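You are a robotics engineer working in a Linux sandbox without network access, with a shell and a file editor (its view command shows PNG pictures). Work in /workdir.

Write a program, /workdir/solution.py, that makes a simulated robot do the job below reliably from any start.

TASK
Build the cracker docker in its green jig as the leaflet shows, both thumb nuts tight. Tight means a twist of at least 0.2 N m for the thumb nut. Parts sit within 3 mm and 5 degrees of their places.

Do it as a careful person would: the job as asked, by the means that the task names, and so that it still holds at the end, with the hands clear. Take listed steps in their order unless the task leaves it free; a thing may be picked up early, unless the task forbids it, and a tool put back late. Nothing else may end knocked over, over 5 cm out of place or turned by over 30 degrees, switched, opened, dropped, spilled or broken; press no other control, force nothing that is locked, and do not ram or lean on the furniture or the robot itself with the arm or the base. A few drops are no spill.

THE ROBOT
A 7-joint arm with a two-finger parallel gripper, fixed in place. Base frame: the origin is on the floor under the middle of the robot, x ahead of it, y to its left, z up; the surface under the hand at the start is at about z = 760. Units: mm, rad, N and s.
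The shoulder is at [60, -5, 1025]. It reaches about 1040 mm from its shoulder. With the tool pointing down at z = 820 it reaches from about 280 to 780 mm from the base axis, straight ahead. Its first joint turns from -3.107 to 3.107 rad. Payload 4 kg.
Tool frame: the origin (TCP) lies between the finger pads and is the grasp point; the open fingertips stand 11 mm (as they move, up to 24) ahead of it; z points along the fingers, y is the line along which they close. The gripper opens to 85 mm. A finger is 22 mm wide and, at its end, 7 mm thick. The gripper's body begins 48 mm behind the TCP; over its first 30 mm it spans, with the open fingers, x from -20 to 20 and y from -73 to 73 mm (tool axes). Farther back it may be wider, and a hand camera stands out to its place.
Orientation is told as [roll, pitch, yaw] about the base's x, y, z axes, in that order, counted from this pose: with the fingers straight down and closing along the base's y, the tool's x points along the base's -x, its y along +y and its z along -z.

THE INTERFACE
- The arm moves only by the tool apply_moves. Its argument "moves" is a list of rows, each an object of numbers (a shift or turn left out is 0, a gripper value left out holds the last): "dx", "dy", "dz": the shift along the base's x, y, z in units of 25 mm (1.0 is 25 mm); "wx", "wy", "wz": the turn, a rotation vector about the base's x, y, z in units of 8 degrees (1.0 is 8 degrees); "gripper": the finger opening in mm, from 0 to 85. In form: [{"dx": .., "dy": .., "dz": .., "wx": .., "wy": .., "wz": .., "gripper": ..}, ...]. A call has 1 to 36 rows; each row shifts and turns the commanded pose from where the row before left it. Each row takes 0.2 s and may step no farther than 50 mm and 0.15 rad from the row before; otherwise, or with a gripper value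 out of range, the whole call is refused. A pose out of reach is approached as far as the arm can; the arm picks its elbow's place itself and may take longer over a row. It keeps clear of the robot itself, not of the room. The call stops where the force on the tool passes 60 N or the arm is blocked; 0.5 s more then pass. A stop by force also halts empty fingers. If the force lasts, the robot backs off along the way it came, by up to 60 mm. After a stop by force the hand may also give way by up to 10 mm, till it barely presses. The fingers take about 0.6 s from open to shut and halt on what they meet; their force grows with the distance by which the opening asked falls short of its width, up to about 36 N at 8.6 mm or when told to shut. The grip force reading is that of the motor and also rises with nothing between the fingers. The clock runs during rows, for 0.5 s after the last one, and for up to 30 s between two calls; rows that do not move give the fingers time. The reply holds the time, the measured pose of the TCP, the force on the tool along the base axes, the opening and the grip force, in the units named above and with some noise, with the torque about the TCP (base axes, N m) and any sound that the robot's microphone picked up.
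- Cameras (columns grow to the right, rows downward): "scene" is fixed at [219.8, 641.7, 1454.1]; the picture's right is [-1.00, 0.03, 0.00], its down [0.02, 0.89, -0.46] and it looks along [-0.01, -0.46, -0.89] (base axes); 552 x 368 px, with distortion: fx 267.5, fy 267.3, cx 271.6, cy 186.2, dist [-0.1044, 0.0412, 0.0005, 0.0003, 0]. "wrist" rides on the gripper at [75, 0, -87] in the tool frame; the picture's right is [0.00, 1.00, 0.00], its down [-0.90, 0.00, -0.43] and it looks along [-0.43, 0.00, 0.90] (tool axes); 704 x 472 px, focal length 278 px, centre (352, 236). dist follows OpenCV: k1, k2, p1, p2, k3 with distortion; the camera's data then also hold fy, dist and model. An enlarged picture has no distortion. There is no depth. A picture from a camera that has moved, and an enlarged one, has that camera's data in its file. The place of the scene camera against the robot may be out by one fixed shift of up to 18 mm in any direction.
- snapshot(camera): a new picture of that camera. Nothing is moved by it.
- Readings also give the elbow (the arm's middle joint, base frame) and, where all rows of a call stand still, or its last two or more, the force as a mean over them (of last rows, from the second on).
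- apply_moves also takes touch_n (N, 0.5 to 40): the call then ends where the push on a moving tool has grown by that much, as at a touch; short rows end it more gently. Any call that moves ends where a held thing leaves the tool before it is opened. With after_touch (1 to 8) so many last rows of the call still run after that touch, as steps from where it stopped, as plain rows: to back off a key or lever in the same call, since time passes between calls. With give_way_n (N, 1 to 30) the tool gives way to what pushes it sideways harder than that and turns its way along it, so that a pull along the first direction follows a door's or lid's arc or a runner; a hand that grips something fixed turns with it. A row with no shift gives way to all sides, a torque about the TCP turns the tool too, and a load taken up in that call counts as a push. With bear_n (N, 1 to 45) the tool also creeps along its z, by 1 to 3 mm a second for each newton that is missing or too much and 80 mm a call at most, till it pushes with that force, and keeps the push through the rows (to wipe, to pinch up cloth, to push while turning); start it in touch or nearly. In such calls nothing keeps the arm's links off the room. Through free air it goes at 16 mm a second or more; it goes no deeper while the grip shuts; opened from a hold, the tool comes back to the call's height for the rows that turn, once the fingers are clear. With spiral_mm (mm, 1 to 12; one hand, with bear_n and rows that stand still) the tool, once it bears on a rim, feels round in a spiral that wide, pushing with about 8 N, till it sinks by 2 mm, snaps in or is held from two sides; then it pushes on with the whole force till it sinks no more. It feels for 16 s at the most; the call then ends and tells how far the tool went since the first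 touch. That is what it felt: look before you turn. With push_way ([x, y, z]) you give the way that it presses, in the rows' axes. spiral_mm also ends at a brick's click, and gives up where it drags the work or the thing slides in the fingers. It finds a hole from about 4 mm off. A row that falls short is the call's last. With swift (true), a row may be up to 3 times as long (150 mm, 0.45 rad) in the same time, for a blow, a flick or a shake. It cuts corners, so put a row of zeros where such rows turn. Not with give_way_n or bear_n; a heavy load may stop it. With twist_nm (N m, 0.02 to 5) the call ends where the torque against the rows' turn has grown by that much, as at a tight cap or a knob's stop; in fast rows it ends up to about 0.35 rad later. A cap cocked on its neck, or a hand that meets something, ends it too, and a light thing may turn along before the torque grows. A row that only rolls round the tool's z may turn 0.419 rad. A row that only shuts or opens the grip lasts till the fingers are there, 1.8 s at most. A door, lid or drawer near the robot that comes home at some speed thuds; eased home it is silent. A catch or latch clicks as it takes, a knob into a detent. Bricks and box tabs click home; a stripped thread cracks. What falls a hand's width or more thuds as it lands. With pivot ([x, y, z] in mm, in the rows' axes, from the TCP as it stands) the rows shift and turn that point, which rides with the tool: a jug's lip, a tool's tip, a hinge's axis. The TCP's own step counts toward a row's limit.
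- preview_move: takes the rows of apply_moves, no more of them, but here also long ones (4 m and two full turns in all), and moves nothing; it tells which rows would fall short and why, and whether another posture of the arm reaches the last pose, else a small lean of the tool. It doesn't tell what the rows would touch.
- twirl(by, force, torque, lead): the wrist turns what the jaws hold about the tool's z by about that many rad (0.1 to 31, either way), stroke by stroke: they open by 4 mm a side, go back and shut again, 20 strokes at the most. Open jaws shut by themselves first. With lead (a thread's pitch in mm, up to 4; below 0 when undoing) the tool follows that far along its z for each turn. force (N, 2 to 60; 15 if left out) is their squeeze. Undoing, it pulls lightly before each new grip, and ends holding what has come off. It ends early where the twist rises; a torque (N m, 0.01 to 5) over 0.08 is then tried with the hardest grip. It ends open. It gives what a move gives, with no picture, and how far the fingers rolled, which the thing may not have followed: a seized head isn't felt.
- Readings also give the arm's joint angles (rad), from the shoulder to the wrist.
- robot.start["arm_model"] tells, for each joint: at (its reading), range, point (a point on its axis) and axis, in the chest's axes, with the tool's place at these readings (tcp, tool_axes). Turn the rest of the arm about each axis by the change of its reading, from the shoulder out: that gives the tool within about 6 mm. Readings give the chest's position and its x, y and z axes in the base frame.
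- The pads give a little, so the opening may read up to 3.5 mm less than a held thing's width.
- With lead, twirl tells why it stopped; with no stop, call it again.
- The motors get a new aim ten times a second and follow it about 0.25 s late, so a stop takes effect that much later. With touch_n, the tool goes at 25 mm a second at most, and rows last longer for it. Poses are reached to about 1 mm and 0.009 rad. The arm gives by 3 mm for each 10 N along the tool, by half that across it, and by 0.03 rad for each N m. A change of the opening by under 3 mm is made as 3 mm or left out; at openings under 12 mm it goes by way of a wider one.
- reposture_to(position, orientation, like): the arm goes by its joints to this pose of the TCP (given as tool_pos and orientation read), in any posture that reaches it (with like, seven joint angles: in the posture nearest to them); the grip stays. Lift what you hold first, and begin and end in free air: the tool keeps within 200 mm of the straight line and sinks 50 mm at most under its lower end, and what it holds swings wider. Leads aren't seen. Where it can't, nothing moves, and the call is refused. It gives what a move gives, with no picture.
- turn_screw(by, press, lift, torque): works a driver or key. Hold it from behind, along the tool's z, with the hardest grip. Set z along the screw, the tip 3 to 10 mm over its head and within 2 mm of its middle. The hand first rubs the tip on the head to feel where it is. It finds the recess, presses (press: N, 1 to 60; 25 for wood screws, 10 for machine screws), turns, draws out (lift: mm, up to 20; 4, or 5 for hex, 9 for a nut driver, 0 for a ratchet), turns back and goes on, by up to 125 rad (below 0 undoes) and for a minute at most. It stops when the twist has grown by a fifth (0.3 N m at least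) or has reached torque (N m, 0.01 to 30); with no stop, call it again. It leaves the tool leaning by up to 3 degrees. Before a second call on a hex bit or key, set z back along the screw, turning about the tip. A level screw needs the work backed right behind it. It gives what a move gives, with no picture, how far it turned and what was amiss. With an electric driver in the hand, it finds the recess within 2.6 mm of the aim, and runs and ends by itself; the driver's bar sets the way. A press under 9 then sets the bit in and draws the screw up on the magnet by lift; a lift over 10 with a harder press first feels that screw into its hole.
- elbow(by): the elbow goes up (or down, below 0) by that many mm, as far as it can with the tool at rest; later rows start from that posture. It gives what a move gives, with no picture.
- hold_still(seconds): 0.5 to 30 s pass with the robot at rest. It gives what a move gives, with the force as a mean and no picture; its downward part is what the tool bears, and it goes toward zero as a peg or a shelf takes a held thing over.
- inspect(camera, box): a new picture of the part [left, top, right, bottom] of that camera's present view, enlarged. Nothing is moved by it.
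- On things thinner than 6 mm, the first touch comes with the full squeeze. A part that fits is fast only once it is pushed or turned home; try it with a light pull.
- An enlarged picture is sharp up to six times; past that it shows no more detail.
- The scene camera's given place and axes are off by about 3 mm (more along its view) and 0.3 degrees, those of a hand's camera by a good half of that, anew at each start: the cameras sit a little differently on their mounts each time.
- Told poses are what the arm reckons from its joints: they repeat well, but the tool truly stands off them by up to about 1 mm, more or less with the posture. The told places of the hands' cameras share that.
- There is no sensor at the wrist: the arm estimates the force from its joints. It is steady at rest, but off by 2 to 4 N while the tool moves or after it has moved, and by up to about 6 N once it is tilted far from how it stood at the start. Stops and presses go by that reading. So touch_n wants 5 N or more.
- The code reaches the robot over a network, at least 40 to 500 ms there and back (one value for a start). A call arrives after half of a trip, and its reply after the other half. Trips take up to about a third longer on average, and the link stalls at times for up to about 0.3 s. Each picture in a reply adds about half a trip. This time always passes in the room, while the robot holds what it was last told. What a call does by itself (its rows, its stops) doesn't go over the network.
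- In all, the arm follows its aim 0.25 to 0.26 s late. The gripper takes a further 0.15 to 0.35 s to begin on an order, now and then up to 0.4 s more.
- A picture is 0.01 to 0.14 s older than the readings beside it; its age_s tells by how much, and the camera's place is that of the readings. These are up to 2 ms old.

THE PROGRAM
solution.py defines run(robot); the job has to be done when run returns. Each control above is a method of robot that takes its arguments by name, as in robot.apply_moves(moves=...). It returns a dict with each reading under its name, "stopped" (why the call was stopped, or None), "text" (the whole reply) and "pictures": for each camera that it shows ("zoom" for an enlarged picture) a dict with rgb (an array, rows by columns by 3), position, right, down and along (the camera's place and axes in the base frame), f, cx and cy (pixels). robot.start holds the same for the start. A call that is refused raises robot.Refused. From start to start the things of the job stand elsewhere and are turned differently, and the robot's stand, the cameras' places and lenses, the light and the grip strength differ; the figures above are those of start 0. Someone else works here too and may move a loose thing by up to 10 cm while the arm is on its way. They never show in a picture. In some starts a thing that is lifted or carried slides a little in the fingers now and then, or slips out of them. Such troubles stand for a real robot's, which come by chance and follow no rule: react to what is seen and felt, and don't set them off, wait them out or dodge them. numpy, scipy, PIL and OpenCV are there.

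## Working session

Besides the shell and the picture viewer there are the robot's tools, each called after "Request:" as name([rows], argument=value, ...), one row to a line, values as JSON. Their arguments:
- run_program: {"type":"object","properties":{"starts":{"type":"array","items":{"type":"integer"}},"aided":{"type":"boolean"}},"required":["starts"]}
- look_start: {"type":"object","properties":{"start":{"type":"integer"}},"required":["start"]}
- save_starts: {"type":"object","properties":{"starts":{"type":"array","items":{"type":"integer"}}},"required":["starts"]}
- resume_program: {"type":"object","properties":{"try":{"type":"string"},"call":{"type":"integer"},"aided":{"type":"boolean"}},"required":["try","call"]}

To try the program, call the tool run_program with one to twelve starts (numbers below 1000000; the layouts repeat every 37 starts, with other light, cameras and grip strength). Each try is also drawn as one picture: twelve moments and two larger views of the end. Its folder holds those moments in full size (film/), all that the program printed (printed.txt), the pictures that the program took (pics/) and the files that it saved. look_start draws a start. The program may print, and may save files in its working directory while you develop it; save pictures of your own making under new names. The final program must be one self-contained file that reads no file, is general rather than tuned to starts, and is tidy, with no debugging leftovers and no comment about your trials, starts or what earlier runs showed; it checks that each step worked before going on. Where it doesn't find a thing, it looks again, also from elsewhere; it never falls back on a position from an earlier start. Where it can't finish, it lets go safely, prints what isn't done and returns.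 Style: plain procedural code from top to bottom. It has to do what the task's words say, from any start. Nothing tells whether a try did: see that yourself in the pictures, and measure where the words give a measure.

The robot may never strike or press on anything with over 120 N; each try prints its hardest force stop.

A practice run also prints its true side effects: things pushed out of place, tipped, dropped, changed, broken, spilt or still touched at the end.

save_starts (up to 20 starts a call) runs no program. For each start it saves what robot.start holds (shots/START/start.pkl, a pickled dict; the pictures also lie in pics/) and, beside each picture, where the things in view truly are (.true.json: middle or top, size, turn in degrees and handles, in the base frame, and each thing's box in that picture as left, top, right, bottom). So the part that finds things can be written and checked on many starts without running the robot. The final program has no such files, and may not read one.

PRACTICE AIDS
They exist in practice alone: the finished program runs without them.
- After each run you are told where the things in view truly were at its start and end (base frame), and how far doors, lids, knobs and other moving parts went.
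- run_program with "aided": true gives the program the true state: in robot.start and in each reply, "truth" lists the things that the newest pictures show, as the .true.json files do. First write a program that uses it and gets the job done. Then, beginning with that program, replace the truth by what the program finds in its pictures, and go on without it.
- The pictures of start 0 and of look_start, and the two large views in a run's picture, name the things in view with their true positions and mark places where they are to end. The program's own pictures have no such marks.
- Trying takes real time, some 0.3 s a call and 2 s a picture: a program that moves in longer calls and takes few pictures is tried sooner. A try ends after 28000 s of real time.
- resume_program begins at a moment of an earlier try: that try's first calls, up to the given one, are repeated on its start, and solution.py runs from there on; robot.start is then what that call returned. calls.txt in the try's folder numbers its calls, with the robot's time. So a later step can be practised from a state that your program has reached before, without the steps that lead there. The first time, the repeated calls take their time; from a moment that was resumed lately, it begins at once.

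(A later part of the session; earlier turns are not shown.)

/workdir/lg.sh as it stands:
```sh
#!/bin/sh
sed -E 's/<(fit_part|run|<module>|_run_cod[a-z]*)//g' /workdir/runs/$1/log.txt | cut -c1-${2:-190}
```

Request:
run_program(starts=[2,5,9,13,14,16,25,26,27,28,30,32])

```text
start 2: the program ran to its end; ended at 743 s after 385 calls; force stops 0; side effects: none; picture: runs/017_start2/film.png
truly, at the start (base frame, mm): docker jig middle [455.0, 397.0, 770.0], turned -127.0 degrees; docker frame middle [689.0, 304.0, 839.0], turned -45.0 degrees; guide wheel middle [148.0, 669.0, 778.0], turned -51.0 degrees; pin drum middle [200.0, 605.0, 774.0], turned -51.0 degrees; fluted wheel middle [252.0, 542.0, 778.0], turned -51.0 degrees; pin drum middle [303.0, 478.0, 774.0], turned -51.0 degrees; fluted wheel middle [281.0, 671.0, 778.0], turned -51.0 degrees; pin drum middle [229.0, 735.0, 774.0], turned -51.0 degrees; fluted wheel middle [613.0, 260.0, 778.0], turned -45.0 degrees; pin drum middle [332.0, 607.0, 774.0], turned -51.0 degrees; guide wheel middle [384.0, 544.0, 778.0], turned -51.0 degrees; spacer sleeve middle [549.0, 210.0, 789.0], turned -45.0 degrees; spacer sleeve middle [595.0, 164.0, 789.0], turned -45.0 degrees; docker handle middle [718.0, 155.0, 779.0], turned -45.0 degrees; cheek plate middle [802.0, 191.0, 776.0], turned -45.0 degrees; thumb nut middle [648.0, 111.0, 771.0], turned -45.0 degrees
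truly, at the end (base frame, mm): docker jig middle [455.0, 397.0, 770.0], turned -127.0 degrees; docker frame middle [456.0, 399.0, 849.0], turned -128.0 degrees; guide wheel middle [472.0, 421.0, 785.0], turned 138.0 degrees; pin drum middle [472.0, 421.0, 859.0], turned -176.0 degrees; fluted wheel middle [472.0, 420.0, 874.0], turned -149.0 degrees; pin drum middle [472.0, 420.0, 889.0], turned -141.0 degrees; fluted wheel middle [472.0, 420.0, 814.0], turned 170.0 degrees; pin drum middle [472.0, 421.0, 800.0], turned 164.0 degrees; fluted wheel middle [472.0, 421.0, 844.0], turned -177.0 degrees; pin drum middle [473.0, 420.0, 829.0], turned -165.0 degrees; guide wheel middle [472.0, 420.0, 904.0], turned -158.0 degrees; spacer sleeve middle [436.0, 374.0, 805.0], turned -17.0 degrees; spacer sleeve middle [435.0, 373.0, 886.0], turned -9.0 degrees; docker handle middle [403.0, 331.0, 843.0], turned -128.0 degrees; cheek plate middle [455.0, 399.0, 914.0], turned -128.0 degrees; thumb nut middle [435.0, 373.0, 931.0], turned -143.0 degrees
The docker is built and both thumb nuts are tight.

start 5: the program ran to its end; ended at 743 s after 417 calls; force stops 0; side effects: none; picture: runs/017_start5/film.png
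truly, at the start (base frame, mm): docker jig middle [650.0, 90.0, 770.0], turned -90.0 degrees; docker frame middle [703.0, -145.0, 839.0], turned -89.0 degrees; guide wheel middle [532.0, 526.0, 778.0], turned -89.0 degrees; pin drum middle [533.0, 444.0, 774.0], turned -89.0 degrees; fluted wheel middle [535.0, 362.0, 778.0], turned -89.0 degrees; pin drum middle [536.0, 280.0, 774.0], turned -89.0 degrees; fluted wheel middle [637.0, 445.0, 778.0], turned -89.0 degrees; pin drum middle [636.0, 527.0, 774.0], turned -89.0 degrees; fluted wheel middle [617.0, -125.0, 778.0], turned -89.0 degrees; pin drum middle [639.0, 363.0, 774.0], turned -89.0 degrees; guide wheel middle [640.0, 281.0, 778.0], turned -89.0 degrees; spacer sleeve middle [537.0, -116.0, 789.0], turned -89.0 degrees; spacer sleeve middle [538.0, -181.0, 789.0], turned -89.0 degrees; docker handle middle [620.0, -273.0, 779.0], turned -89.0 degrees; cheek plate middle [705.0, -305.0, 776.0], turned -89.0 degrees; thumb nut middle [539.0, -256.0, 771.0], turned -89.0 degrees
truly, at the end (base frame, mm): docker jig middle [650.0, 90.0, 770.0], turned -90.0 degrees; docker frame middle [650.0, 93.0, 849.0], turned -90.0 degrees; guide wheel middle [650.0, 120.0, 785.0], turned 113.0 degrees; pin drum middle [651.0, 120.0, 859.0], turned 97.0 degrees; fluted wheel middle [651.0, 120.0, 844.0], turned -177.0 degrees; pin drum middle [650.0, 120.0, 889.0], turned -170.0 degrees; fluted wheel middle [650.0, 120.0, 814.0], turned 143.0 degrees; pin drum middle [650.0, 120.0, 800.0], turned 136.0 degrees; fluted wheel middle [650.0, 120.0, 874.0], turned 153.0 degrees; pin drum middle [651.0, 120.0, 829.0], turned 126.0 degrees; guide wheel middle [651.0, 120.0, 904.0], turned -164.0 degrees; spacer sleeve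 middle [650.0, 60.0, 885.0], turned 15.0 degrees; spacer sleeve middle [650.0, 61.0, 805.0], turned 11.0 degrees; docker handle middle [649.0, 7.0, 843.0], turned -90.0 degrees; cheek plate middle [650.0, 93.0, 914.0], turned -90.0 degrees; thumb nut middle [650.0, 60.0, 931.0], turned 175.0 degrees
The docker is built and both thumb nuts are tight.

start 9: the program ran to its end; ended at 782 s after 406 calls; force stops 0; side effects: none; picture: runs/017_start9/film.png
truly, at the start (base frame, mm): docker jig middle [502.0, 417.0, 770.0], turned -45.0 degrees; docker frame middle [687.0, 312.0, 839.0], turned -47.0 degrees; guide wheel middle [119.0, 637.0, 778.0], turned -44.0 degrees; pin drum middle [178.0, 581.0, 774.0], turned -44.0 degrees; fluted wheel middle [238.0, 524.0, 778.0], turned -44.0 degrees; pin drum middle [297.0, 468.0, 774.0], turned -44.0 degrees; fluted wheel middle [250.0, 656.0, 778.0], turned -44.0 degrees; pin drum middle [191.0, 713.0, 774.0], turned -44.0 degrees; fluted wheel middle [609.0, 270.0, 778.0], turned -47.0 degrees; pin drum middle [309.0, 600.0, 774.0], turned -44.0 degrees; guide wheel middle [369.0, 543.0, 778.0], turned -44.0 degrees; spacer sleeve middle [544.0, 223.0, 789.0], turned -47.0 degrees; spacer sleeve middle [588.0, 176.0, 789.0], turned -47.0 degrees; docker handle middle [710.0, 162.0, 779.0], turned -47.0 degrees; cheek plate middle [795.0, 195.0, 776.0], turned -47.0 degrees; thumb nut middle [639.0, 121.0, 771.0], turned -47.0 degrees
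truly, at the end (base frame, mm): docker jig middle [502.0, 417.0, 770.0], turned -45.0 degrees; docker frame middle [499.0, 419.0, 849.0], turned -45.0 degrees; guide wheel middle [480.0, 439.0, 785.0], turned -133.0 degrees; pin drum middle [481.0, 439.0, 859.0], turned -127.0 degrees; fluted wheel middle [481.0, 439.0, 874.0], turned 161.0 degrees; pin drum middle [480.0, 439.0, 889.0], turned -116.0 degrees; fluted wheel middle [480.0, 438.0, 814.0], turned -144.0 degrees; pin drum middle [480.0, 439.0, 800.0], turned -151.0 degrees; fluted wheel middle [481.0, 439.0, 844.0], turned -159.0 degrees; pin drum middle [481.0, 439.0, 829.0], turned -115.0 degrees; guide wheel middle [480.0, 439.0, 904.0], turned 171.0 degrees; spacer sleeve middle [522.0, 396.0, 805.0], turned -118.0 degrees; spacer sleeve middle [523.0, 396.0, 886.0], turned -111.0 degrees; docker handle middle [560.0, 358.0, 843.0], turned -45.0 degrees; cheek plate middle [499.0, 419.0, 914.0], turned -45.0 degrees; thumb nut middle [523.0, 396.0, 931.0], turned -151.0 degrees
The docker is built and both thumb nuts are tight.

start 13: the program ran to its end; ended at 855 s after 395 calls; force stops 0; side effects: none; picture: runs/017_start13/film.png
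truly, at the start (base frame, mm): docker jig middle [433.0, 412.0, 770.0], turned 143.0 degrees; docker frame middle [653.0, 340.0, 839.0], turned -45.0 degrees; guide wheel middle [77.0, 713.0, 778.0], turned -44.0 degrees; pin drum middle [136.0, 656.0, 774.0], turned -44.0 degrees; fluted wheel middle [195.0, 599.0, 778.0], turned -44.0 degrees; pin drum middle [254.0, 542.0, 774.0], turned -44.0 degrees; fluted wheel middle [209.0, 731.0, 778.0], turned -44.0 degrees; pin drum middle [150.0, 788.0, 774.0], turned -44.0 degrees; fluted wheel middle [578.0, 295.0, 778.0], turned -45.0 degrees; pin drum middle [268.0, 674.0, 774.0], turned -44.0 degrees; guide wheel middle [327.0, 617.0, 778.0], turned -44.0 degrees; spacer sleeve middle [514.0, 246.0, 789.0], turned -45.0 degrees; spacer sleeve middle [560.0, 200.0, 789.0], turned -45.0 degrees; docker handle middle [682.0, 190.0, 779.0], turned -45.0 degrees; cheek plate middle [766.0, 227.0, 776.0], turned -45.0 degrees; thumb nut middle [613.0, 147.0, 771.0], turned -45.0 degrees
truly, at the end (base frame, mm): docker jig middle [433.0, 412.0, 770.0], turned 143.0 degrees; docker frame middle [435.0, 411.0, 849.0], turned 143.0 degrees; guide wheel middle [457.0, 394.0, 785.0], turned 36.0 degrees; pin drum middle [456.0, 395.0, 859.0], turned -3.0 degrees; fluted wheel middle [456.0, 395.0, 844.0], turned 64.0 degrees; pin drum middle [456.0, 395.0, 889.0], turned 68.0 degrees; fluted wheel middle [457.0, 395.0, 814.0], turned 21.0 degrees; pin drum middle [456.0, 395.0, 800.0], turned 15.0 degrees; fluted wheel middle [456.0, 395.0, 874.0], turned 29.0 degrees; pin drum middle [456.0, 395.0, 829.0], turned 41.0 degrees; guide wheel middle [456.0, 395.0, 904.0], turned 12.0 degrees; spacer sleeve middle [408.0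, 431.0, 885.0], turned -110.0 degrees; spacer sleeve middle [409.0, 430.0, 805.0], turned -112.0 degrees; docker handle middle [366.0, 463.0, 843.0], turned 143.0 degrees; cheek plate middle [435.0, 411.0, 914.0], turned 142.0 degrees; thumb nut middle [408.0, 431.0, 931.0], turned -156.0 degrees
The docker is built and both thumb nuts are tight.

start 14: the program ran to its end; ended at 799 s after 381 calls; force stops 0; side effects: none; picture: runs/017_start14/film.png
truly, at the start (base frame, mm): docker jig middle [509.0, 325.0, 770.0], turned 33.0 degrees; docker frame middle [724.0, 269.0, 839.0], turned -45.0 degrees; guide wheel middle [205.0, 602.0, 778.0], turned -43.0 degrees; pin drum middle [265.0, 546.0, 774.0], turned -43.0 degrees; fluted wheel middle [325.0, 489.0, 778.0], turned -43.0 degrees; pin drum middle [384.0, 433.0, 774.0], turned -43.0 degrees; fluted wheel middle [336.0, 621.0, 778.0], turned -43.0 degrees; pin drum middle [277.0, 677.0, 774.0], turned -43.0 degrees; fluted wheel middle [648.0, 224.0, 778.0], turned -45.0 degrees; pin drum middle [396.0, 565.0, 774.0], turned -43.0 degrees; guide wheel middle [456.0, 509.0, 778.0], turned -43.0 degrees; spacer sleeve middle [585.0, 175.0, 789.0], turned -45.0 degrees; spacer sleeve middle [631.0, 129.0, 789.0], turned -45.0 degrees; docker handle middle [753.0, 120.0, 779.0], turned -45.0 degrees; cheek plate middle [837.0, 156.0, 776.0], turned -45.0 degrees; thumb nut middle [684.0, 76.0, 771.0], turned -45.0 degrees
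truly, at the end (base frame, mm): docker jig middle [509.0, 325.0, 770.0], turned 33.0 degrees; docker frame middle [506.0, 324.0, 849.0], turned 33.0 degrees; guide wheel middle [484.0, 310.0, 904.0], turned -62.0 degrees; pin drum middle [484.0, 310.0, 859.0], turned -58.0 degrees; fluted wheel middle [484.0, 309.0, 874.0], turned -50.0 degrees; pin drum middle [484.0, 310.0, 889.0], turned -42.0 degrees; fluted wheel middle [484.0, 310.0, 814.0], turned -16.0 degrees; pin drum middle [483.0, 309.0, 800.0], turned -24.0 degrees; fluted wheel middle [484.0, 310.0, 844.0], turned -94.0 degrees; pin drum middle [484.0, 310.0, 829.0], turned -130.0 degrees; guide wheel middle [484.0, 309.0, 785.0], turned 17.0 degrees; spacer sleeve middle [533.0, 342.0, 805.0], turned -47.0 degrees; spacer sleeve middle [534.0, 343.0, 886.0], turned -25.0 degrees; docker handle middle [578.0, 371.0, 843.0], turned 33.0 degrees; cheek plate middle [506.0, 325.0, 914.0], turned 33.0 degrees; thumb nut middle [534.0, 343.0, 931.0], turned -147.0 degrees
The docker is built and both thumb nuts are tight.

start 16: the program ran to its end; ended at 704 s after 390 calls; force stops 0; side effects: none; picture: runs/017_start16/film.png
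truly, at the start (base frame, mm): docker jig middle [362.0, 405.0, 770.0], turned -123.0 degrees; docker frame middle [618.0, 304.0, 839.0], turned -45.0 degrees; guide wheel middle [59.0, 667.0, 778.0], turned -41.0 degrees; pin drum middle [121.0, 613.0, 774.0], turned -41.0 degrees; fluted wheel middle [183.0, 560.0, 778.0], turned -41.0 degrees; pin drum middle [245.0, 506.0, 774.0], turned -41.0 degrees; fluted wheel middle [189.0, 692.0, 778.0], turned -41.0 degrees; pin drum middle [127.0, 745.0, 774.0], turned -41.0 degrees; fluted wheel middle [542.0, 260.0, 778.0], turned -45.0 degrees; pin drum middle [251.0, 638.0, 774.0], turned -41.0 degrees; guide wheel middle [313.0, 585.0, 778.0], turned -41.0 degrees; spacer sleeve middle [479.0, 210.0, 789.0], turned -45.0 degrees; spacer sleeve middle [525.0, 164.0, 789.0], turned -45.0 degrees; docker handle middle [647.0, 155.0, 779.0], turned -45.0 degrees; cheek plate middle [731.0, 191.0, 776.0], turned -45.0 degrees; thumb nut middle [578.0, 111.0, 771.0], turned -45.0 degrees
truly, at the end (base frame, mm): docker jig middle [362.0, 405.0, 770.0], turned -123.0 degrees; docker frame middle [364.0, 408.0, 849.0], turned -123.0 degrees; guide wheel middle [378.0, 430.0, 785.0], turned 151.0 degrees; pin drum middle [379.0, 431.0, 859.0], turned -148.0 degrees; fluted wheel middle [378.0, 431.0, 844.0], turned -141.0 degrees; pin drum middle [378.0, 431.0, 889.0], turned -134.0 degrees; fluted wheel middle [379.0, 431.0, 814.0], turned -163.0 degrees; pin drum middle [379.0, 431.0, 800.0], turned 171.0 degrees; fluted wheel middle [378.0, 430.0, 874.0], turned -176.0 degrees; pin drum middle [379.0, 431.0, 829.0], turned 162.0 degrees; guide wheel middle [379.0, 431.0, 904.0], turned -133.0 degrees; spacer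 sleeve middle [346.0, 380.0, 805.0], turned -15.0 degrees; spacer sleeve middle [346.0, 380.0, 886.0], turned -10.0 degrees; docker handle middle [317.0, 336.0, 843.0], turned -123.0 degrees; cheek plate middle [364.0, 409.0, 914.0], turned -123.0 degrees; thumb nut middle [378.0, 430.0, 931.0], turned -136.0 degrees
The docker is built and both thumb nuts are tight.

start 25: the program ran to its end; ended at 731 s after 387 calls; force stops 0; side effects: none; picture: runs/017_start25/film.png
truly, at the start (base frame, mm): docker jig middle [500.0, 357.0, 770.0], turned 149.0 degrees; docker frame middle [728.0, 274.0, 839.0], turned -46.0 degrees; guide wheel middle [136.0, 636.0, 778.0], turned -44.0 degrees; pin drum middle [195.0, 579.0, 774.0], turned -44.0 degrees; fluted wheel middle [254.0, 522.0, 778.0], turned -44.0 degrees; pin drum middle [313.0, 465.0, 774.0], turned -44.0 degrees; fluted wheel middle [267.0, 654.0, 778.0], turned -44.0 degrees; pin drum middle [208.0, 711.0, 774.0], turned -44.0 degrees; fluted wheel middle [651.0, 231.0, 778.0], turned -46.0 degrees; pin drum middle [326.0, 597.0, 774.0], turned -44.0 degrees; guide wheel middle [385.0, 540.0, 778.0], turned -44.0 degrees; spacer sleeve middle [587.0, 183.0, 789.0], turned -46.0 degrees; spacer sleeve middle [632.0, 136.0, 789.0], turned -46.0 degrees; docker handle middle [754.0, 124.0, 779.0], turned -46.0 degrees; cheek plate middle [839.0, 158.0, 776.0], turned -46.0 degrees; thumb nut middle [683.0, 82.0, 771.0], turned -46.0 degrees
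truly, at the end (base frame, mm): docker jig middle [500.0, 357.0, 770.0], turned 149.0 degrees; docker frame middle [502.0, 356.0, 849.0], turned 148.0 degrees; guide wheel middle [525.0, 341.0, 785.0], turned -20.0 degrees; pin drum middle [525.0, 341.0, 859.0], turned 48.0 degrees; fluted wheel middle [524.0, 342.0, 874.0], turned -5.0 degrees; pin drum middle [524.0, 342.0, 889.0], turned 60.0 degrees; fluted wheel middle [525.0, 342.0, 814.0], turned 51.0 degrees; pin drum middle [525.0, 342.0, 800.0], turned 23.0 degrees; fluted wheel middle [525.0, 342.0, 844.0], turned 39.0 degrees; pin drum middle [525.0, 342.0, 829.0], turned 57.0 degrees; guide wheel middle [525.0, 342.0, 904.0], turned 84.0 degrees; spacer sleeve middle [475.0, 374.0, 805.0], turned -102.0 degrees; spacer sleeve middle [474.0, 374.0, 886.0], turned -93.0 degrees; docker handle middle [429.0, 402.0, 843.0], turned 148.0 degrees; cheek plate middle [502.0, 357.0, 914.0], turned 148.0 degrees; thumb nut middle [474.0, 374.0, 931.0], turned -147.0 degrees
The docker is built and both thumb nuts are tight.

start 26: the program ran to its end; ended at 876 s after 401 calls; force stops 0; side effects: none; picture: runs/017_start26/film.png
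truly, at the start (base frame, mm): docker jig middle [500.0, 391.0, 770.0], turned 155.0 degrees; docker frame middle [689.0, 304.0, 839.0], turned -45.0 degrees; guide wheel middle [129.0, 634.0, 778.0], turned -40.0 degrees; pin drum middle [192.0, 581.0, 774.0], turned -40.0 degrees; fluted wheel middle [255.0, 528.0, 778.0], turned -40.0 degrees; pin drum middle [317.0, 475.0, 774.0], turned -40.0 degrees; fluted wheel middle [259.0, 660.0, 778.0], turned -40.0 degrees; pin drum middle [196.0, 713.0, 774.0], turned -40.0 degrees; fluted wheel middle [613.0, 260.0, 778.0], turned -45.0 degrees; pin drum middle [321.0, 608.0, 774.0], turned -40.0 degrees; guide wheel middle [384.0, 555.0, 778.0], turned -40.0 degrees; spacer sleeve middle [549.0, 210.0, 789.0], turned -45.0 degrees; spacer sleeve middle [595.0, 164.0, 789.0], turned -45.0 degrees; docker handle middle [718.0, 155.0, 779.0], turned -45.0 degrees; cheek plate middle [802.0, 191.0, 776.0], turned -45.0 degrees; thumb nut middle [648.0, 111.0, 771.0], turned -45.0 degrees
truly, at the end (base frame, mm): docker jig middle [500.0, 391.0, 770.0], turned 155.0 degrees; docker frame middle [502.0, 390.0, 849.0], turned 155.0 degrees; guide wheel middle [526.0, 378.0, 904.0], turned -27.0 degrees; pin drum middle [526.0, 378.0, 859.0], turned 60.0 degrees; fluted wheel middle [526.0, 379.0, 874.0], turned 65.0 degrees; pin drum middle [526.0, 378.0, 889.0], turned 74.0 degrees; fluted wheel middle [526.0, 379.0, 814.0], turned 42.0 degrees; pin drum middle [527.0, 379.0, 800.0], turned 19.0 degrees; fluted wheel middle [526.0, 379.0, 844.0], turned 25.0 degrees; pin drum middle [526.0, 379.0, 829.0], turned 49.0 degrees; guide wheel middle [526.0, 378.0, 785.0], turned 76.0 degrees; spacer sleeve middle [472.0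, 404.0, 805.0], turned -105.0 degrees; spacer sleeve middle [471.0, 403.0, 886.0], turned -90.0 degrees; docker handle middle [423.0, 425.0, 843.0], turned 155.0 degrees; cheek plate middle [502.0, 390.0, 914.0], turned 156.0 degrees; thumb nut middle [472.0, 403.0, 931.0], turned -145.0 degrees
The docker is built and both thumb nuts are tight.

start 27: the program ran to its end; ended at 760 s after 391 calls; force stops 0; side effects: none; picture: runs/017_start27/film.png
truly, at the start (base frame, mm): docker jig middle [421.0, 310.0, 770.0], turned 140.0 degrees; docker frame middle [618.0, 234.0, 839.0], turned -45.0 degrees; guide wheel middle [54.0, 589.0, 778.0], turned -46.0 degrees; pin drum middle [111.0, 530.0, 774.0], turned -46.0 degrees; fluted wheel middle [168.0, 471.0, 778.0], turned -46.0 degrees; pin drum middle [225.0, 412.0, 774.0], turned -46.0 degrees; fluted wheel middle [186.0, 602.0, 778.0], turned -46.0 degrees; pin drum middle [129.0, 661.0, 774.0], turned -46.0 degrees; fluted wheel middle [542.0, 189.0, 778.0], turned -45.0 degrees; pin drum middle [243.0, 543.0, 774.0], turned -46.0 degrees; guide wheel middle [300.0, 485.0, 778.0], turned -46.0 degrees; spacer sleeve middle [479.0, 139.0, 789.0], turned -45.0 degrees; spacer sleeve middle [525.0, 94.0, 789.0], turned -45.0 degrees; docker handle middle [647.0, 84.0, 779.0], turned -45.0 degrees; cheek plate middle [731.0, 120.0, 776.0], turned -45.0 degrees; thumb nut middle [578.0, 41.0, 771.0], turned -45.0 degrees
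truly, at the end (base frame, mm): docker jig middle [421.0, 310.0, 770.0], turned 140.0 degrees; docker frame middle [423.0, 308.0, 849.0], turned 140.0 degrees; guide wheel middle [443.0, 291.0, 785.0], turned 43.0 degrees; pin drum middle [444.0, 291.0, 859.0], turned 50.0 degrees; fluted wheel middle [443.0, 291.0, 874.0], turned -23.0 degrees; pin drum middle [444.0, 291.0, 889.0], turned 67.0 degrees; fluted wheel middle [443.0, 291.0, 814.0], turned 57.0 degrees; pin drum middle [443.0, 291.0, 800.0], turned -7.0 degrees; fluted wheel middle [443.0, 291.0, 844.0], turned 34.0 degrees; pin drum middle [443.0, 291.0, 829.0], turned 64.0 degrees; guide wheel middle [444.0, 291.0, 904.0], turned 70.0 degrees; spacer sleeve middle [397.0, 329.0, 886.0], turned -104.0 degrees; spacer sleeve middle [397.0, 330.0, 805.0], turned -92.0 degrees; docker handle middle [357.0, 363.0, 843.0], turned 140.0 degrees; cheek plate middle [423.0, 309.0, 914.0], turned 140.0 degrees; thumb nut middle [444.0, 291.0, 931.0], turned -140.0 degrees
The docker is built and both thumb nuts are tight.

start 28: the program ran to its end; ended at 932 s after 501 calls; force stops 0; side effects: none; picture: runs/017_start28/film.png
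truly, at the start (base frame, mm): docker jig middle [502.0, 417.0, 770.0], turned -45.0 degrees; docker frame middle [688.0, 311.0, 839.0], turned -46.0 degrees; guide wheel middle [108.0, 660.0, 778.0], turned -44.0 degrees; pin drum middle [167.0, 603.0, 774.0], turned -44.0 degrees; fluted wheel middle [225.0, 545.0, 778.0], turned -44.0 degrees; pin drum middle [284.0, 488.0, 774.0], turned -44.0 degrees; fluted wheel middle [239.0, 677.0, 778.0], turned -44.0 degrees; pin drum middle [181.0, 734.0, 774.0], turned -44.0 degrees; fluted wheel middle [612.0, 267.0, 778.0], turned -46.0 degrees; pin drum middle [298.0, 620.0, 774.0], turned -44.0 degrees; guide wheel middle [357.0, 562.0, 778.0], turned -44.0 degrees; spacer sleeve middle [547.0, 219.0, 789.0], turned -46.0 degrees; spacer sleeve middle [593.0, 172.0, 789.0], turned -46.0 degrees; docker handle middle [715.0, 161.0, 779.0], turned -46.0 degrees; cheek plate middle [799.0, 196.0, 776.0], turned -46.0 degrees; thumb nut middle [645.0, 118.0, 771.0], turned -46.0 degrees
truly, at the end (base frame, mm): docker jig middle [502.0, 417.0, 770.0], turned -45.0 degrees; docker frame middle [499.0, 419.0, 849.0], turned -45.0 degrees; guide wheel middle [480.0, 439.0, 785.0], turned -151.0 degrees; pin drum middle [480.0, 438.0, 859.0], turned -130.0 degrees; fluted wheel middle [480.0, 438.0, 844.0], turned -118.0 degrees; pin drum middle [480.0, 438.0, 889.0], turned 166.0 degrees; fluted wheel middle [480.0, 438.0, 814.0], turned -145.0 degrees; pin drum middle [480.0, 438.0, 800.0], turned -169.0 degrees; fluted wheel middle [480.0, 438.0, 874.0], turned -156.0 degrees; pin drum middle [480.0, 438.0, 829.0], turned -139.0 degrees; guide wheel middle [480.0, 438.0, 904.0], turned -112.0 degrees; spacer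 sleeve middle [522.0, 396.0, 805.0], turned -116.0 degrees; spacer sleeve middle [523.0, 395.0, 886.0], turned -109.0 degrees; docker handle middle [560.0, 358.0, 843.0], turned -45.0 degrees; cheek plate middle [499.0, 419.0, 914.0], turned -46.0 degrees; thumb nut middle [522.0, 396.0, 924.0], turned -17.0 degrees
The docker is built and both thumb nuts are tight.

start 30: the program ran to its end; ended at 741 s after 382 calls; force stops 0; side effects: none; picture: runs/017_start30/film.png
truly, at the start (base frame, mm): docker jig middle [496.0, 362.0, 770.0], turned 62.0 degrees; docker frame middle [724.0, 269.0, 839.0], turned -45.0 degrees; guide wheel middle [156.0, 646.0, 778.0], turned -43.0 degrees; pin drum middle [216.0, 589.0, 774.0], turned -43.0 degrees; fluted wheel middle [276.0, 533.0, 778.0], turned -43.0 degrees; pin drum middle [336.0, 477.0, 774.0], turned -43.0 degrees; fluted wheel middle [287.0, 665.0, 778.0], turned -43.0 degrees; pin drum middle [228.0, 721.0, 774.0], turned -43.0 degrees; fluted wheel middle [648.0, 224.0, 778.0], turned -45.0 degrees; pin drum middle [347.0, 609.0, 774.0], turned -43.0 degrees; guide wheel middle [407.0, 553.0, 778.0], turned -43.0 degrees; spacer sleeve middle [585.0, 175.0, 789.0], turned -45.0 degrees; spacer sleeve middle [631.0, 129.0, 789.0], turned -45.0 degrees; docker handle middle [753.0, 120.0, 779.0], turned -45.0 degrees; cheek plate middle [837.0, 156.0, 776.0], turned -45.0 degrees; thumb nut middle [684.0, 76.0, 771.0], turned -45.0 degrees
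truly, at the end (base frame, mm): docker jig middle [496.0, 362.0, 770.0], turned 62.0 degrees; docker frame middle [494.0, 358.0, 849.0], turned 62.0 degrees; guide wheel middle [481.0, 335.0, 785.0], turned -84.0 degrees; pin drum middle [481.0, 335.0, 859.0], turned -16.0 degrees; fluted wheel middle [481.0, 334.0, 874.0], turned -89.0 degrees; pin drum middle [481.0, 335.0, 889.0], turned -1.0 degrees; fluted wheel middle [481.0, 334.0, 814.0], turned -32.0 degrees; pin drum middle [481.0, 334.0, 800.0], turned -37.0 degrees; fluted wheel middle [481.0, 334.0, 844.0], turned -45.0 degrees; pin drum middle [481.0, 334.0, 829.0], turned -26.0 degrees; guide wheel middle [481.0, 334.0, 904.0], turned -81.0 degrees; spacer sleeve middle [509.0, 388.0, 886.0], turned 3.0 degrees; docker handle middle [535.0, 434.0, 843.0], turned 62.0 degrees; cheek plate middle [494.0, 359.0, 914.0], turned 62.0 degrees; thumb nut middle [481.0, 334.0, 931.0], turned -143.0 degrees; thumb nut middle [510.0, 387.0, 931.0], turned -129.0 degrees
The docker is built and both thumb nuts are tight.

start 32: the program ran to its end; ended at 936 s after 449 calls; force stops 0; side effects: none; picture: runs/017_start32/film.png
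truly, at the start (base frame, mm): docker jig middle [439.0, 429.0, 770.0], turned -144.0 degrees; docker frame middle [618.0, 375.0, 839.0], turned -45.0 degrees; guide wheel middle [106.0, 690.0, 778.0], turned -43.0 degrees; pin drum middle [166.0, 634.0, 774.0], turned -43.0 degrees; fluted wheel middle [226.0, 578.0, 778.0], turned -43.0 degrees; pin drum middle [286.0, 522.0, 774.0], turned -43.0 degrees; fluted wheel middle [237.0, 710.0, 778.0], turned -43.0 degrees; pin drum middle [177.0, 766.0, 774.0], turned -43.0 degrees; fluted wheel middle [542.0, 330.0, 778.0], turned -45.0 degrees; pin drum middle [297.0, 654.0, 774.0], turned -43.0 degrees; guide wheel middle [357.0, 599.0, 778.0], turned -43.0 degrees; spacer sleeve middle [479.0, 281.0, 789.0], turned -45.0 degrees; spacer sleeve middle [525.0, 235.0, 789.0], turned -45.0 degrees; docker handle middle [647.0, 226.0, 779.0], turned -45.0 degrees; cheek plate middle [731.0, 262.0, 776.0], turned -45.0 degrees; thumb nut middle [578.0, 182.0, 771.0], turned -45.0 degrees
truly, at the end (base frame, mm): docker jig middle [439.0, 429.0, 770.0], turned -144.0 degrees; docker frame middle [442.0, 432.0, 849.0], turned -144.0 degrees; guide wheel middle [463.0, 447.0, 785.0], turned 22.0 degrees; pin drum middle [463.0, 447.0, 859.0], turned 12.0 degrees; fluted wheel middle [464.0, 447.0, 844.0], turned 82.0 degrees; pin drum middle [463.0, 448.0, 889.0], turned 85.0 degrees; fluted wheel middle [463.0, 448.0, 814.0], turned 37.0 degrees; pin drum middle [463.0, 448.0, 800.0], turned 32.0 degrees; fluted wheel middle [464.0, 447.0, 874.0], turned 118.0 degrees; pin drum middle [463.0, 448.0, 829.0], turned 43.0 degrees; guide wheel middle [463.0, 447.0, 904.0], turned 69.0 degrees; spacer sleeve middle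 [415.0, 412.0, 886.0], turned -41.0 degrees; spacer sleeve middle [415.0, 413.0, 805.0], turned -36.0 degrees; docker handle middle [372.0, 381.0, 843.0], turned -144.0 degrees; cheek plate middle [442.0, 432.0, 914.0], turned -144.0 degrees; thumb nut middle [463.0, 447.0, 931.0], turned -150.0 degrees
The docker is built and both thumb nuts are tight.
```

```bash
cd /workdir && for s in 2 5 9 13 14 16 25 26 27 30; do echo "== $s"; ./lg.sh 017_start$s 230 | grep -E "!|failed|False|lens error" | cut -c1-200 | sed -E "s/\[\('jig.*//"; done
```

```text
== 2
  52.3 lens error [2.3 0.9 2.5] 
== 5
  68.3 lens error [ 0.9 -0.3 -1.3] [('guide wheel', array([530., 525., 783.])), ('fluted wheel', array([531., 362., 783.])), ('pin drum', array([535., 278., 780.])), ('pin drum', array([534., 443., 78
 225.2   ! ["stopped in row 3: the force on the tool changed by as much as was asked; the commanded pose now lies on the row's line, as far along as the tool got", "stopped in row 3: the force on the 
 225.2   move failed [652.1 127.7 824.2] err [  0.3   1.  102.4] [0.473, 0.981, 0.093, 0.792, 0.393, 1.595, -2.023] F [-0.1, 1.7, -0.5] stopped in row 3: the force on the tool changed by as much as wa
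 279.0   ! ["stopped in row 3: the force on the tool changed by as much as was asked; the commanded pose now lies on the row's line, as far along as the tool got", "stopped in row 3: the force on the 
 279.0   move failed [651.7 127.3 843.7] err [ 0.8  0.8 92.2] [0.494, 0.969, 0.147, 0.794, 0.36, 1.595, -2.0] F [0.8, 0.5, 0.5] stopped in row 3: the force on the tool changed by as much as was asked;
== 9
  51.9 lens error [-0.1 -0.2  2.1] 
 124.4   ! ["stopped in row 2: the force on the tool changed by as much as was asked; the commanded pose now lies on the row's line, as far along as the tool got", "stopped in row 2: the force on the 
 124.4   move failed [477.3 444.2 823.3] err [ -0.    0.2 103.1] [1.276, 0.939, 0.524, 0.967, 0.115, 1.386, -1.726] F [-0.5, 1.0, 0.4] stopped in row 2: the force on the tool changed by as much as was
 222.8   ! ["stopped in row 3: the force on the tool changed by as much as was asked; the commanded pose now lies on the row's line, as far along as the tool got", "stopped in row 3: the force on the 
 222.8   move failed [477.2 444.1 825.2] err [  0.5   0.9 101.8] [1.26, 0.929, 0.51, 0.969, 0.106, 1.381, -1.723] F [-0.3, 0.5, -0.2] stopped in row 3: the force on the tool changed by as much as was 
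 266.0   pick_up False op 85.1 q [0.593, 0.752, -0.747, 1.339, 0.175, 0.808, 0.691] elbow z 1335.0
 383.3   ! ["stopped in row 3: the force on the tool changed by as much as was asked; the commanded pose now lies on the row's line, as far along as the tool got", "stopped in row 3: the force on the 
 383.3   move failed [476.5 444.9 875.6] err [ 0.6  0.3 61.6] [1.248, 0.922, 0.483, 0.942, 0.131, 1.414, -1.731] F [1.2, -0.2, 0.4] stopped in row 3: the force on the tool changed by as much as was as
 393.3   ! ['stopped in row 3: it sank and bears again, or is held from two sides; the commanded pose is now the measured one', 'stopped in row 3: it sank and bears again, or is held from two sides; t
 475.2   ! ["stopped in row 3: the force on the tool changed by as much as was asked; the commanded pose now lies on the row's line, as far along as the tool got", "stopped in row 3: the force on the 
 475.2   move failed [475.9 444.4 905.6] err [ 0.9  0.9 31.6] [1.262, 0.923, 0.508, 0.949, 0.115, 1.407, -1.737] F [0.1, 0.7, -0.2] stopped in row 3: the force on the tool changed by as much as was as
 483.1   ! ['stopped in row 3: it sank and bears again, or is held from two sides; the commanded pose is now the measured one', 'stopped in row 3: it sank and bears again, or is held from two sides; t
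== 13
  62.7 lens error [ 0.1 -0.4 -2.4] 
 474.1   pick_up False op 85.3 q [1.632, 0.482, 0.271, 1.637, 0.421, 0.733, -1.15] elbow z 1396.9
 646.8   ! ["stopped in row 3: the force on the tool changed by as much as was asked; the commanded pose now lies on the row's line, as far along as the tool got", "stopped in row 3: the force on the 
 646.8   move failed [406.6 432.4 881.9] err [ 1.1 -0.1 65.8] [0.449, 0.857, -0.981, 1.213, 0.691, 1.41, 1.145] F [0.1, -2.3, -0.1] stopped in row 3: the force on the tool changed by as much as was as
 653.5   ! ['stopped in row 3: it sank and bears again, or is held from two sides; the commanded pose is now the measured one', 'stopped in row 3: it sank and bears again, or is held from two sides; t
== 14
  61.0 lens error [-0.   2.6  1.4] 
 500.7   ! ["stopped in row 3: the force on the tool changed by as much as was asked; the commanded pose now lies on the row's line, as far along as the tool got", "stopped in row 3: the force on the 
 500.7   move failed [478.5 307.7 915.7] err [ 0.8  0.4 10.7] [1.129, 0.401, 0.447, 1.984, 0.271, 0.332, -0.773] F [-1.1, 2.5, -1.1] stopped in row 3: the force on the tool changed by as much as was a
== 16
  48.0 lens error [ 0.5 -0.4  1.4] 
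 289.2   ! ["stopped in row 3: the force on the tool changed by as much as was asked; the commanded pose now lies on the row's line, as far along as the tool got", "stopped in row 3: the force on the 
 289.2   move failed [376.7 435.5 855.7] err [ 1.1  0.6 72.1] [1.344, 0.895, 0.445, 1.018, 0.089, 1.552, -2.128] F [0.8, 0.3, 2.2] stopped in row 3: the force on the tool changed by as much as was ask
 302.0   ! ['stopped in row 3: it sank and bears again, or is held from two sides; the commanded pose is now the measured one', 'stopped in row 3: it sank and bears again, or is held from two sides; t
 379.0   ! ["stopped in row 3: the force on the tool changed by as much as was asked; the commanded pose now lies on the row's line, as far along as the tool got", "stopped in row 3: the force on the 
 379.0   move failed [376.6 435.6 885.6] err [ 0.7  0.3 42. ] [1.36, 0.909, 0.482, 1.004, 0.068, 1.567, -2.108] F [-0.5, 2.5, 1.2] stopped in row 3: the force on the tool changed by as much as was ask
 384.8   ! ['stopped in row 3: it sank and bears again, or is held from two sides; the commanded pose is now the measured one', 'stopped in row 3: it sank and bears again, or is held from two sides; t
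 420.6   ! ["stopped in row 3: the force on the tool changed by as much as was asked; the commanded pose now lies on the row's line, as far along as the tool got", "stopped in row 3: the force on the 
 420.6   move failed [376.3 435.8 906.5] err [ 0.8  0.3 31.6] [1.356, 0.89, 0.466, 1.002, 0.086, 1.576, -2.112] F [0.8, 0.9, 1.0] stopped in row 3: the force on the tool changed by as much as was aske
 425.9   ! ['stopped in row 3: it sank and bears again, or is held from two sides; the commanded pose is now the measured one', 'stopped in row 3: it sank and bears again, or is held from two sides; t
 461.6   ! ["stopped in row 3: the force on the tool changed by as much as was asked; the commanded pose now lies on the row's line, as far along as the tool got", "stopped in row 3: the force on the 
 461.6   move failed [376.3 436.9 915.8] err [ 0.1  0.  11.5] [1.36, 0.92, 0.471, 0.99, 0.082, 1.581, -2.114] F [0.4, -0.8, 1.5] stopped in row 3: the force on the tool changed by as much as was asked
 464.3   ! ['stopped in row 3: it sank and bears again, or is held from two sides; the commanded pose is now the measured one', 'stopped in row 3: it sank and bears again, or is held from two sides; t
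== 25
  46.9 lens error [ 1.3 -1.2  0.2] 
 455.2   ! ["stopped in row 3: the force on the tool changed by as much as was asked; the commanded pose now lies on the row's line, as far along as the tool got", "stopped in row 3: the force on the 
 455.2   move failed [530.2 339.4 916.9] err [-1.2  0.3 11. ] [0.103, 1.18, -1.131, 0.78, 0.466, 1.681, 1.773] F [-0.2, -0.6, 0.7] stopped in row 3: the force on the tool changed by as much as was ask
 476.9   move failed [529.  339.  930.7] err [-2.7  2.5 -4.8] [0.099, 1.171, -1.103, 0.799, 0.433, 1.66, 1.772] F [-0.7, -0.8, -0.8] None
== 26
  64.3 lens error [-2.2  0.8  0.2] 
 196.7   ! ["stopped in row 3: the force on the tool changed by as much as was asked; the commanded pose now lies on the row's line, as far along as the tool got", "stopped in row 3: the force on the 
 196.7   move failed [531.9 375.4 823.5] err [ -0.5   0.4 113. ] [0.136, 1.065, -0.906, 0.874, 0.243, 1.482, 1.635] F [-1.4, -0.5, 1.2] stopped in row 3: the force on the tool changed by as much as wa
 255.1   ! ["stopped in row 4: the force on the tool changed by as much as was asked; the commanded pose now lies on the row's line, as far along as the tool got", "stopped in row 4: the force on the 
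 255.1   move failed [531.8 375.7 828.3] err [ 0.2 -0.1 98.3] [0.152, 1.049, -0.819, 0.897, 0.173, 1.447, 1.681] F [1.3, -1.5, 1.8] stopped in row 4: the force on the tool changed by as much as was as
 356.4   ! ["stopped in row 3: the force on the tool changed by as much as was asked; the commanded pose now lies on the row's line, as far along as the tool got", "stopped in row 3: the force on the 
 356.4   move failed [531.5 375.1 856.1] err [ 0.2  0.1 70.8] [0.129, 1.077, -0.899, 0.888, 0.232, 1.463, 1.641] F [-0.1, -1.0, 0.3] stopped in row 3: the force on the tool changed by as much as was a
 366.2   ! ['stopped in row 3: it sank and bears again, or is held from two sides; the commanded pose is now the measured one', 'stopped in row 3: it sank and bears again, or is held from two sides; t
 411.8   ! ["stopped in row 4: the force on the tool changed by as much as was asked; the commanded pose now lies on the row's line, as far along as the tool got", "stopped in row 4: the force on the 
 411.8   move failed [532.5 375.4 876.8] err [ 0.4  0.7 60.9] [0.101, 1.148, -1.155, 0.846, 0.469, 1.541, 1.522] F [0.3, -1.9, 0.3] stopped in row 4: the force on the tool changed by as much as was as
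 421.9   ! ['stopped in row 3: it sank and bears again, or is held from two sides; the commanded pose is now the measured one', 'stopped in row 3: it sank and bears again, or is held from two sides; t
 774.5   pick_up False op 85.3 q [0.005, 0.801, -0.433, 0.956, 0.307, 1.436, -0.169] elbow z 1319.0
== 27
  54.5 lens error [ 0.6 -1.5  0.9] [('guide wheel', array([301., 483., 783.])), ('guide wheel', array([ 55., 588., 783.])), ('fluted wheel', array([187., 601., 783.])), ('fluted wheel', array([169., 4
 316.3   ! ["stopped in row 3: the force on the tool changed by as much as was asked; the commanded pose now lies on the row's line, as far along as the tool got", "stopped in row 3: the force on the 
 316.3   move failed [448.  285.6 856.5] err [-0.2  0.4 70.5] [-0.223, 1.089, -1.278, 1.353, 0.431, 1.367, 1.543] F [-0.1, 1.3, 2.6] stopped in row 3: the force on the tool changed by as much as was a
 328.2   ! ['stopped in row 3: it sank and bears again, or is held from two sides; the commanded pose is now the measured one', 'stopped in row 3: it sank and bears again, or is held from two sides; t
== 30
  55.3 lens error [ 0.1  1.4 -0.7] 
```

```bash
cd /workdir && for s in 28 32; do echo "== $s"; ./lg.sh 017_start$s 230 | grep -E "!|failed|False|lens error|STEP" | cut -c1-200 | sed -E "s/\[\('jig.*//"; done
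```

```text
== 28
  97.2 lens error [-0.2  0.3 -1. ] 
  97.2 STEP 0 ('frame', 0.0, 0) [688.9 307.7 770. ] lean 12 turn 90 side 1 heading 90 real 205
 138.7 STEP 1 ('guide wheel', -30.0, 10) [107.8 658.9 783. ] lean 30 turn 0 side -1 heading 66 real 254
 185.5 STEP 2 ('pin drum', -30.0, 30) [180.3 734.7 780. ] lean 30 turn 0 side -1 heading 81 real 320
 232.7 STEP 3 ('fluted wheel', -30.0, 40) [238.7 675.4 783. ] lean 30 turn 0 side -1 heading 55 real 385
 278.4 STEP 4 ('pin drum', -30.0, 60) [297.  618.3 784. ] lean 30 turn 0 side -1 heading 49 real 443
 322.3 STEP 5 ('fluted wheel', -30.0, 70) [224.5 544.5 783. ] lean 30 turn 0 side -1 heading 33 real 500
 356.4   ! ["stopped in row 3: the force on the tool changed by as much as was asked; the commanded pose now lies on the row's line, as far along as the tool got", "stopped in row 3: the force on the 
 356.4   move failed [474.7 442.2 855.5] err [ 0.1 -0.2 71.7] [1.267, 0.918, 0.513, 0.991, 0.108, 1.37, -1.733] F [-0.4, -0.6, 0.0] stopped in row 3: the force on the tool changed by as much as was as
 382.2   move failed [475.6 440.7 870.3] err [ 0.5 -2.6 -4.7] [1.267, 0.981, 0.503, 1.072, 0.093, 1.244, -1.78] F [-0.6, -0.2, -0.9] None
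 384.9 STEP 6 ('pin drum', -30.0, 90) [166.2 601.6 784. ] lean 30 turn 0 side -1 heading 40 real 621
 427.4 STEP 7 ('fluted wheel', -30.0, 100) [577.  191.4 783. ] lean 30 turn 0 side -1 heading 100 real 687
 444.8   pick_up False op 84.7 q [-0.442, 0.911, -1.098, 1.285, 0.288, 1.21, 1.281] elbow z 1287.0
 444.8 STEP 7 ('fluted wheel', -30.0, 100) [610.9 266.6 783. ] lean 30 turn 0 side -1 heading 66 real 704
 486.4 STEP 8 ('pin drum', -30.0, 120) [283. 487. 784.] lean 30 turn 0 side -1 heading 105 real 768
 531.2 STEP 9 ('guide wheel', -30.0, 130) [355.6 561.2 783. ] lean 30 turn 0 side -1 heading 22 real 839
 571.2 STEP 10 ('sleeve', 30.0, 50) [546.5 217.3 814. ] lean 0 turn 0 side -1 heading 24 real 906
 614.5 STEP 11 ('handle', 30.0, 80) [677.  197.7 794. ] lean 0 turn 0 side -1 heading 0 real 992
 672.9 STEP 12 ('sleeve', 30.0, 130) [592.  170.5 814. ] lean 0 turn 0 side -1 heading 18 real 1112
 713.7 STEP 13 ('cheek plate', 0.0, 136.5) [800.2 193.  779. ] lean 35 turn 0 side -1 heading 0 real 1190
 753.0 STEP 14 ('thumb nut', -30.0, 151.5) [644.1 117.6 779. ] lean 0 turn 220 side 1 heading 11 real 1271
 771.3   ! ['stopped in row 6: the held thing left the tool; the commanded pose is now the measured one', 'stopped in row 6: the held thing left the tool; the commanded pose is now the measured one'] 
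 771.3   move failed [644.  118.9 846.6] err [  0.3  -0.4 -10.9] [0.45, 0.899, 0.518, 1.232, -0.447, 1.115, 0.295] F [-0.7, -0.5, -1.4] stopped in row 6: the held thing left the tool; the commanded po
 771.3   pick_up False op 0.0 q [0.45, 0.899, 0.518, 1.232, -0.447, 1.115, 0.295] elbow z 1284.0
 771.3 STEP 14 ('thumb nut', -30.0, 151.5) [692.5  67.1 779. ] lean 0 turn 220 side 1 heading 6 real 1294
 834.4 STEP 15 ('thumb nut', 30.0, 151.5) [642.9 122.9 779. ] lean 0 turn 220 side 1 heading 12 real 1406
 855.2   ! ['stopped in row 4: the held thing left the tool; the commanded pose is now the measured one', 'stopped in row 4: the held thing left the tool; the commanded pose is now the measured one'] 
 855.2   move failed [643.7 124.2 977.7] err [  0.4  -0.4 -59.7] [0.445, 0.813, 0.513, 1.108, -0.377, 1.307, 0.241] F [-0.1, 0.6, -1.1] stopped in row 4: the held thing left the tool; the commanded po
 855.2   bring_over False op 0.0 q [0.445, 0.813, 0.513, 1.108, -0.377, 1.307, 0.241] elbow z 1311.9
 870.4 STEP 15 ('thumb nut', 30.0, 151.5) [633. 164. 779.] lean 0 turn 220 side 1 heading 16 real 1444
 904.6   start_nut False op 25.5 q [0.67, 0.798, -0.077, 0.951, 0.047, 1.401, 2.332] elbow z 1318.9
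== 32
 109.9 lens error [ 0.1  0.1 -2.4] 
 109.9 STEP 0 ('frame', 0.0, 0) [738.9 258.5 770. ] lean 12 turn 90 side -1 heading 90 real 221
 127.1   pick_up False op 85.2 q [0.197, 1.051, -0.616, 0.49, 0.463, 1.473, 0.311] elbow z 1237.1
 127.1 STEP 0 ('frame', 0.0, 0) [621.  372.6 770. ] lean 12 turn 90 side -1 heading 90 real 251
 169.3 STEP 1 ('guide wheel', -30.0, 10) [107.7 690.2 783. ] lean 26 turn -60 side 1 heading 86 real 297
 207.7   ! ["stopped in row 3: the force on the tool changed by as much as was asked; the commanded pose now lies on the row's line, as far along as the tool got", "stopped in row 3: the force on the 
 207.7   move failed [468.7 445.9 822.2] err [  0.2   0.8 104.7] [0.34, 1.251, -1.344, 0.696, 0.716, 1.728, 1.639] F [-1.2, 0.7, 2.1] stopped in row 3: the force on the tool changed by as much as was 
 226.2 STEP 2 ('pin drum', -30.0, 30) [178.  768.1 780. ] lean 26 turn -60 side 1 heading 81 real 375
 262.6   ! ["stopped in row 3: the force on the tool changed by as much as was asked; the commanded pose now lies on the row's line, as far along as the tool got", "stopped in row 3: the force on the 
 262.6   move failed [469. 445. 822.] err [  0.2   0.2 115.4] [0.347, 1.216, -1.3, 0.698, 0.689, 1.728, 1.648] F [-1.1, -0.6, 2.6] stopped in row 3: the force on the tool changed by as much as was ask
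 284.6 STEP 3 ('fluted wheel', -30.0, 40) [237.6 710.  783. ] lean 26 turn -60 side 1 heading 76 real 461
 320.9   ! ["stopped in row 3: the force on the tool changed by as much as was asked; the commanded pose now lies on the row's line, as far along as the tool got", "stopped in row 3: the force on the 
 320.9   move failed [467.3 445.9 825.7] err [ -0.3   0.  101.4] [0.33, 1.225, -1.297, 0.738, 0.677, 1.689, 1.648] F [-0.4, 0.9, 1.0] stopped in row 3: the force on the tool changed by as much as was 
 342.7 STEP 4 ('pin drum', -30.0, 60) [298.1 655.8 780. ] lean 26 turn -60 side 1 heading 70 real 547
 387.9 STEP 5 ('fluted wheel', -30.0, 70) [226.7 578.9 783. ] lean 26 turn -60 side 1 heading 34 real 613
 434.5 STEP 6 ('pin drum', -30.0, 90) [166.9 635.7 780. ] lean 26 turn -60 side 1 heading 100 real 678
 478.6 STEP 7 ('fluted wheel', -30.0, 100) [540.4 332.1 783. ] lean 26 turn -60 side 1 heading -5 real 751
 519.5   ! ["stopped in row 4: the force on the tool changed by as much as was asked; the commanded pose now lies on the row's line, as far along as the tool got", "stopped in row 4: the force on the 
 519.5   move failed [467.2 446.8 887.9] err [-0.4  0.4 39.2] [0.36, 1.215, -1.148, 0.661, 0.513, 1.714, 1.74] F [-1.7, 1.6, 1.3] stopped in row 4: the force on the tool changed by as much as was aske
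 530.5   ! ['stopped in row 3: it sank and bears again, or is held from two sides; the commanded pose is now the measured one', 'stopped in row 3: it sank and bears again, or is held from two sides; t
 536.6 STEP 8 ('pin drum', -30.0, 120) [287.  523.5 780. ] lean 26 turn -60 side 1 heading 27 real 864
 575.0   ! ["stopped in row 3: the force on the tool changed by as much as was asked; the commanded pose now lies on the row's line, as far along as the tool got", "stopped in row 3: the force on the 
 575.0   move failed [469.2 446.2 906.3] err [-0.3  0.6 30.9] [0.384, 1.124, -0.988, 0.71, 0.422, 1.656, 1.744] F [-0.8, 0.9, 1.9] stopped in row 3: the force on the tool changed by as much as was ask
 580.7   ! ['stopped in row 3: it sank and bears again, or is held from two sides; the commanded pose is now the measured one', 'stopped in row 3: it sank and bears again, or is held from two sides; t
 586.6 STEP 9 ('guide wheel', -30.0, 130) [357. 599. 783.] lean 26 turn -60 side 1 heading 44 real 969
 624.9   ! ["stopped in row 4: the force on the tool changed by as much as was asked; the commanded pose now lies on the row's line, as far along as the tool got", "stopped in row 4: the force on the 
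 624.9   move failed [467.1 445.8 916.2] err [ 0.3  0.4 11.4] [0.379, 1.14, -0.972, 0.716, 0.393, 1.648, 1.756] F [-0.8, 0.4, 1.6] stopped in row 4: the force on the tool changed by as much as was ask
 629.1   ! ['stopped in row 3: it sank and bears again, or is held from two sides; the commanded pose is now the measured one', 'stopped in row 3: it sank and bears again, or is held from two sides; t
 634.9 STEP 10 ('sleeve', 30.0, 50) [522.2 237.6 814. ] lean 0 turn 180 side -1 heading 27 real 1068
 680.6 STEP 11 ('handle', 30.0, 80) [611.2 263.5 790. ] lean 0 turn 0 side -1 heading 0 real 1163
 730.5 STEP 12 ('sleeve', 30.0, 130) [477.1 283.  814. ] lean 0 turn 180 side -1 heading 34 real 1278
 791.0 STEP 13 ('cheek plate', 0.0, 136.5) [733.5 259.2 779. ] lean -10 turn 180 side -1 heading 180 real 1394
 835.7 STEP 14 ('thumb nut', -30.0, 151.5) [577.9 183.6 779. ] lean 0 turn 324 side 1 heading 20 real 1453
 884.0 STEP 15 ('thumb nut', 30.0, 151.5) [628.7 132.6 775. ] lean 0 turn 324 side 1 heading 13 real 1551
```

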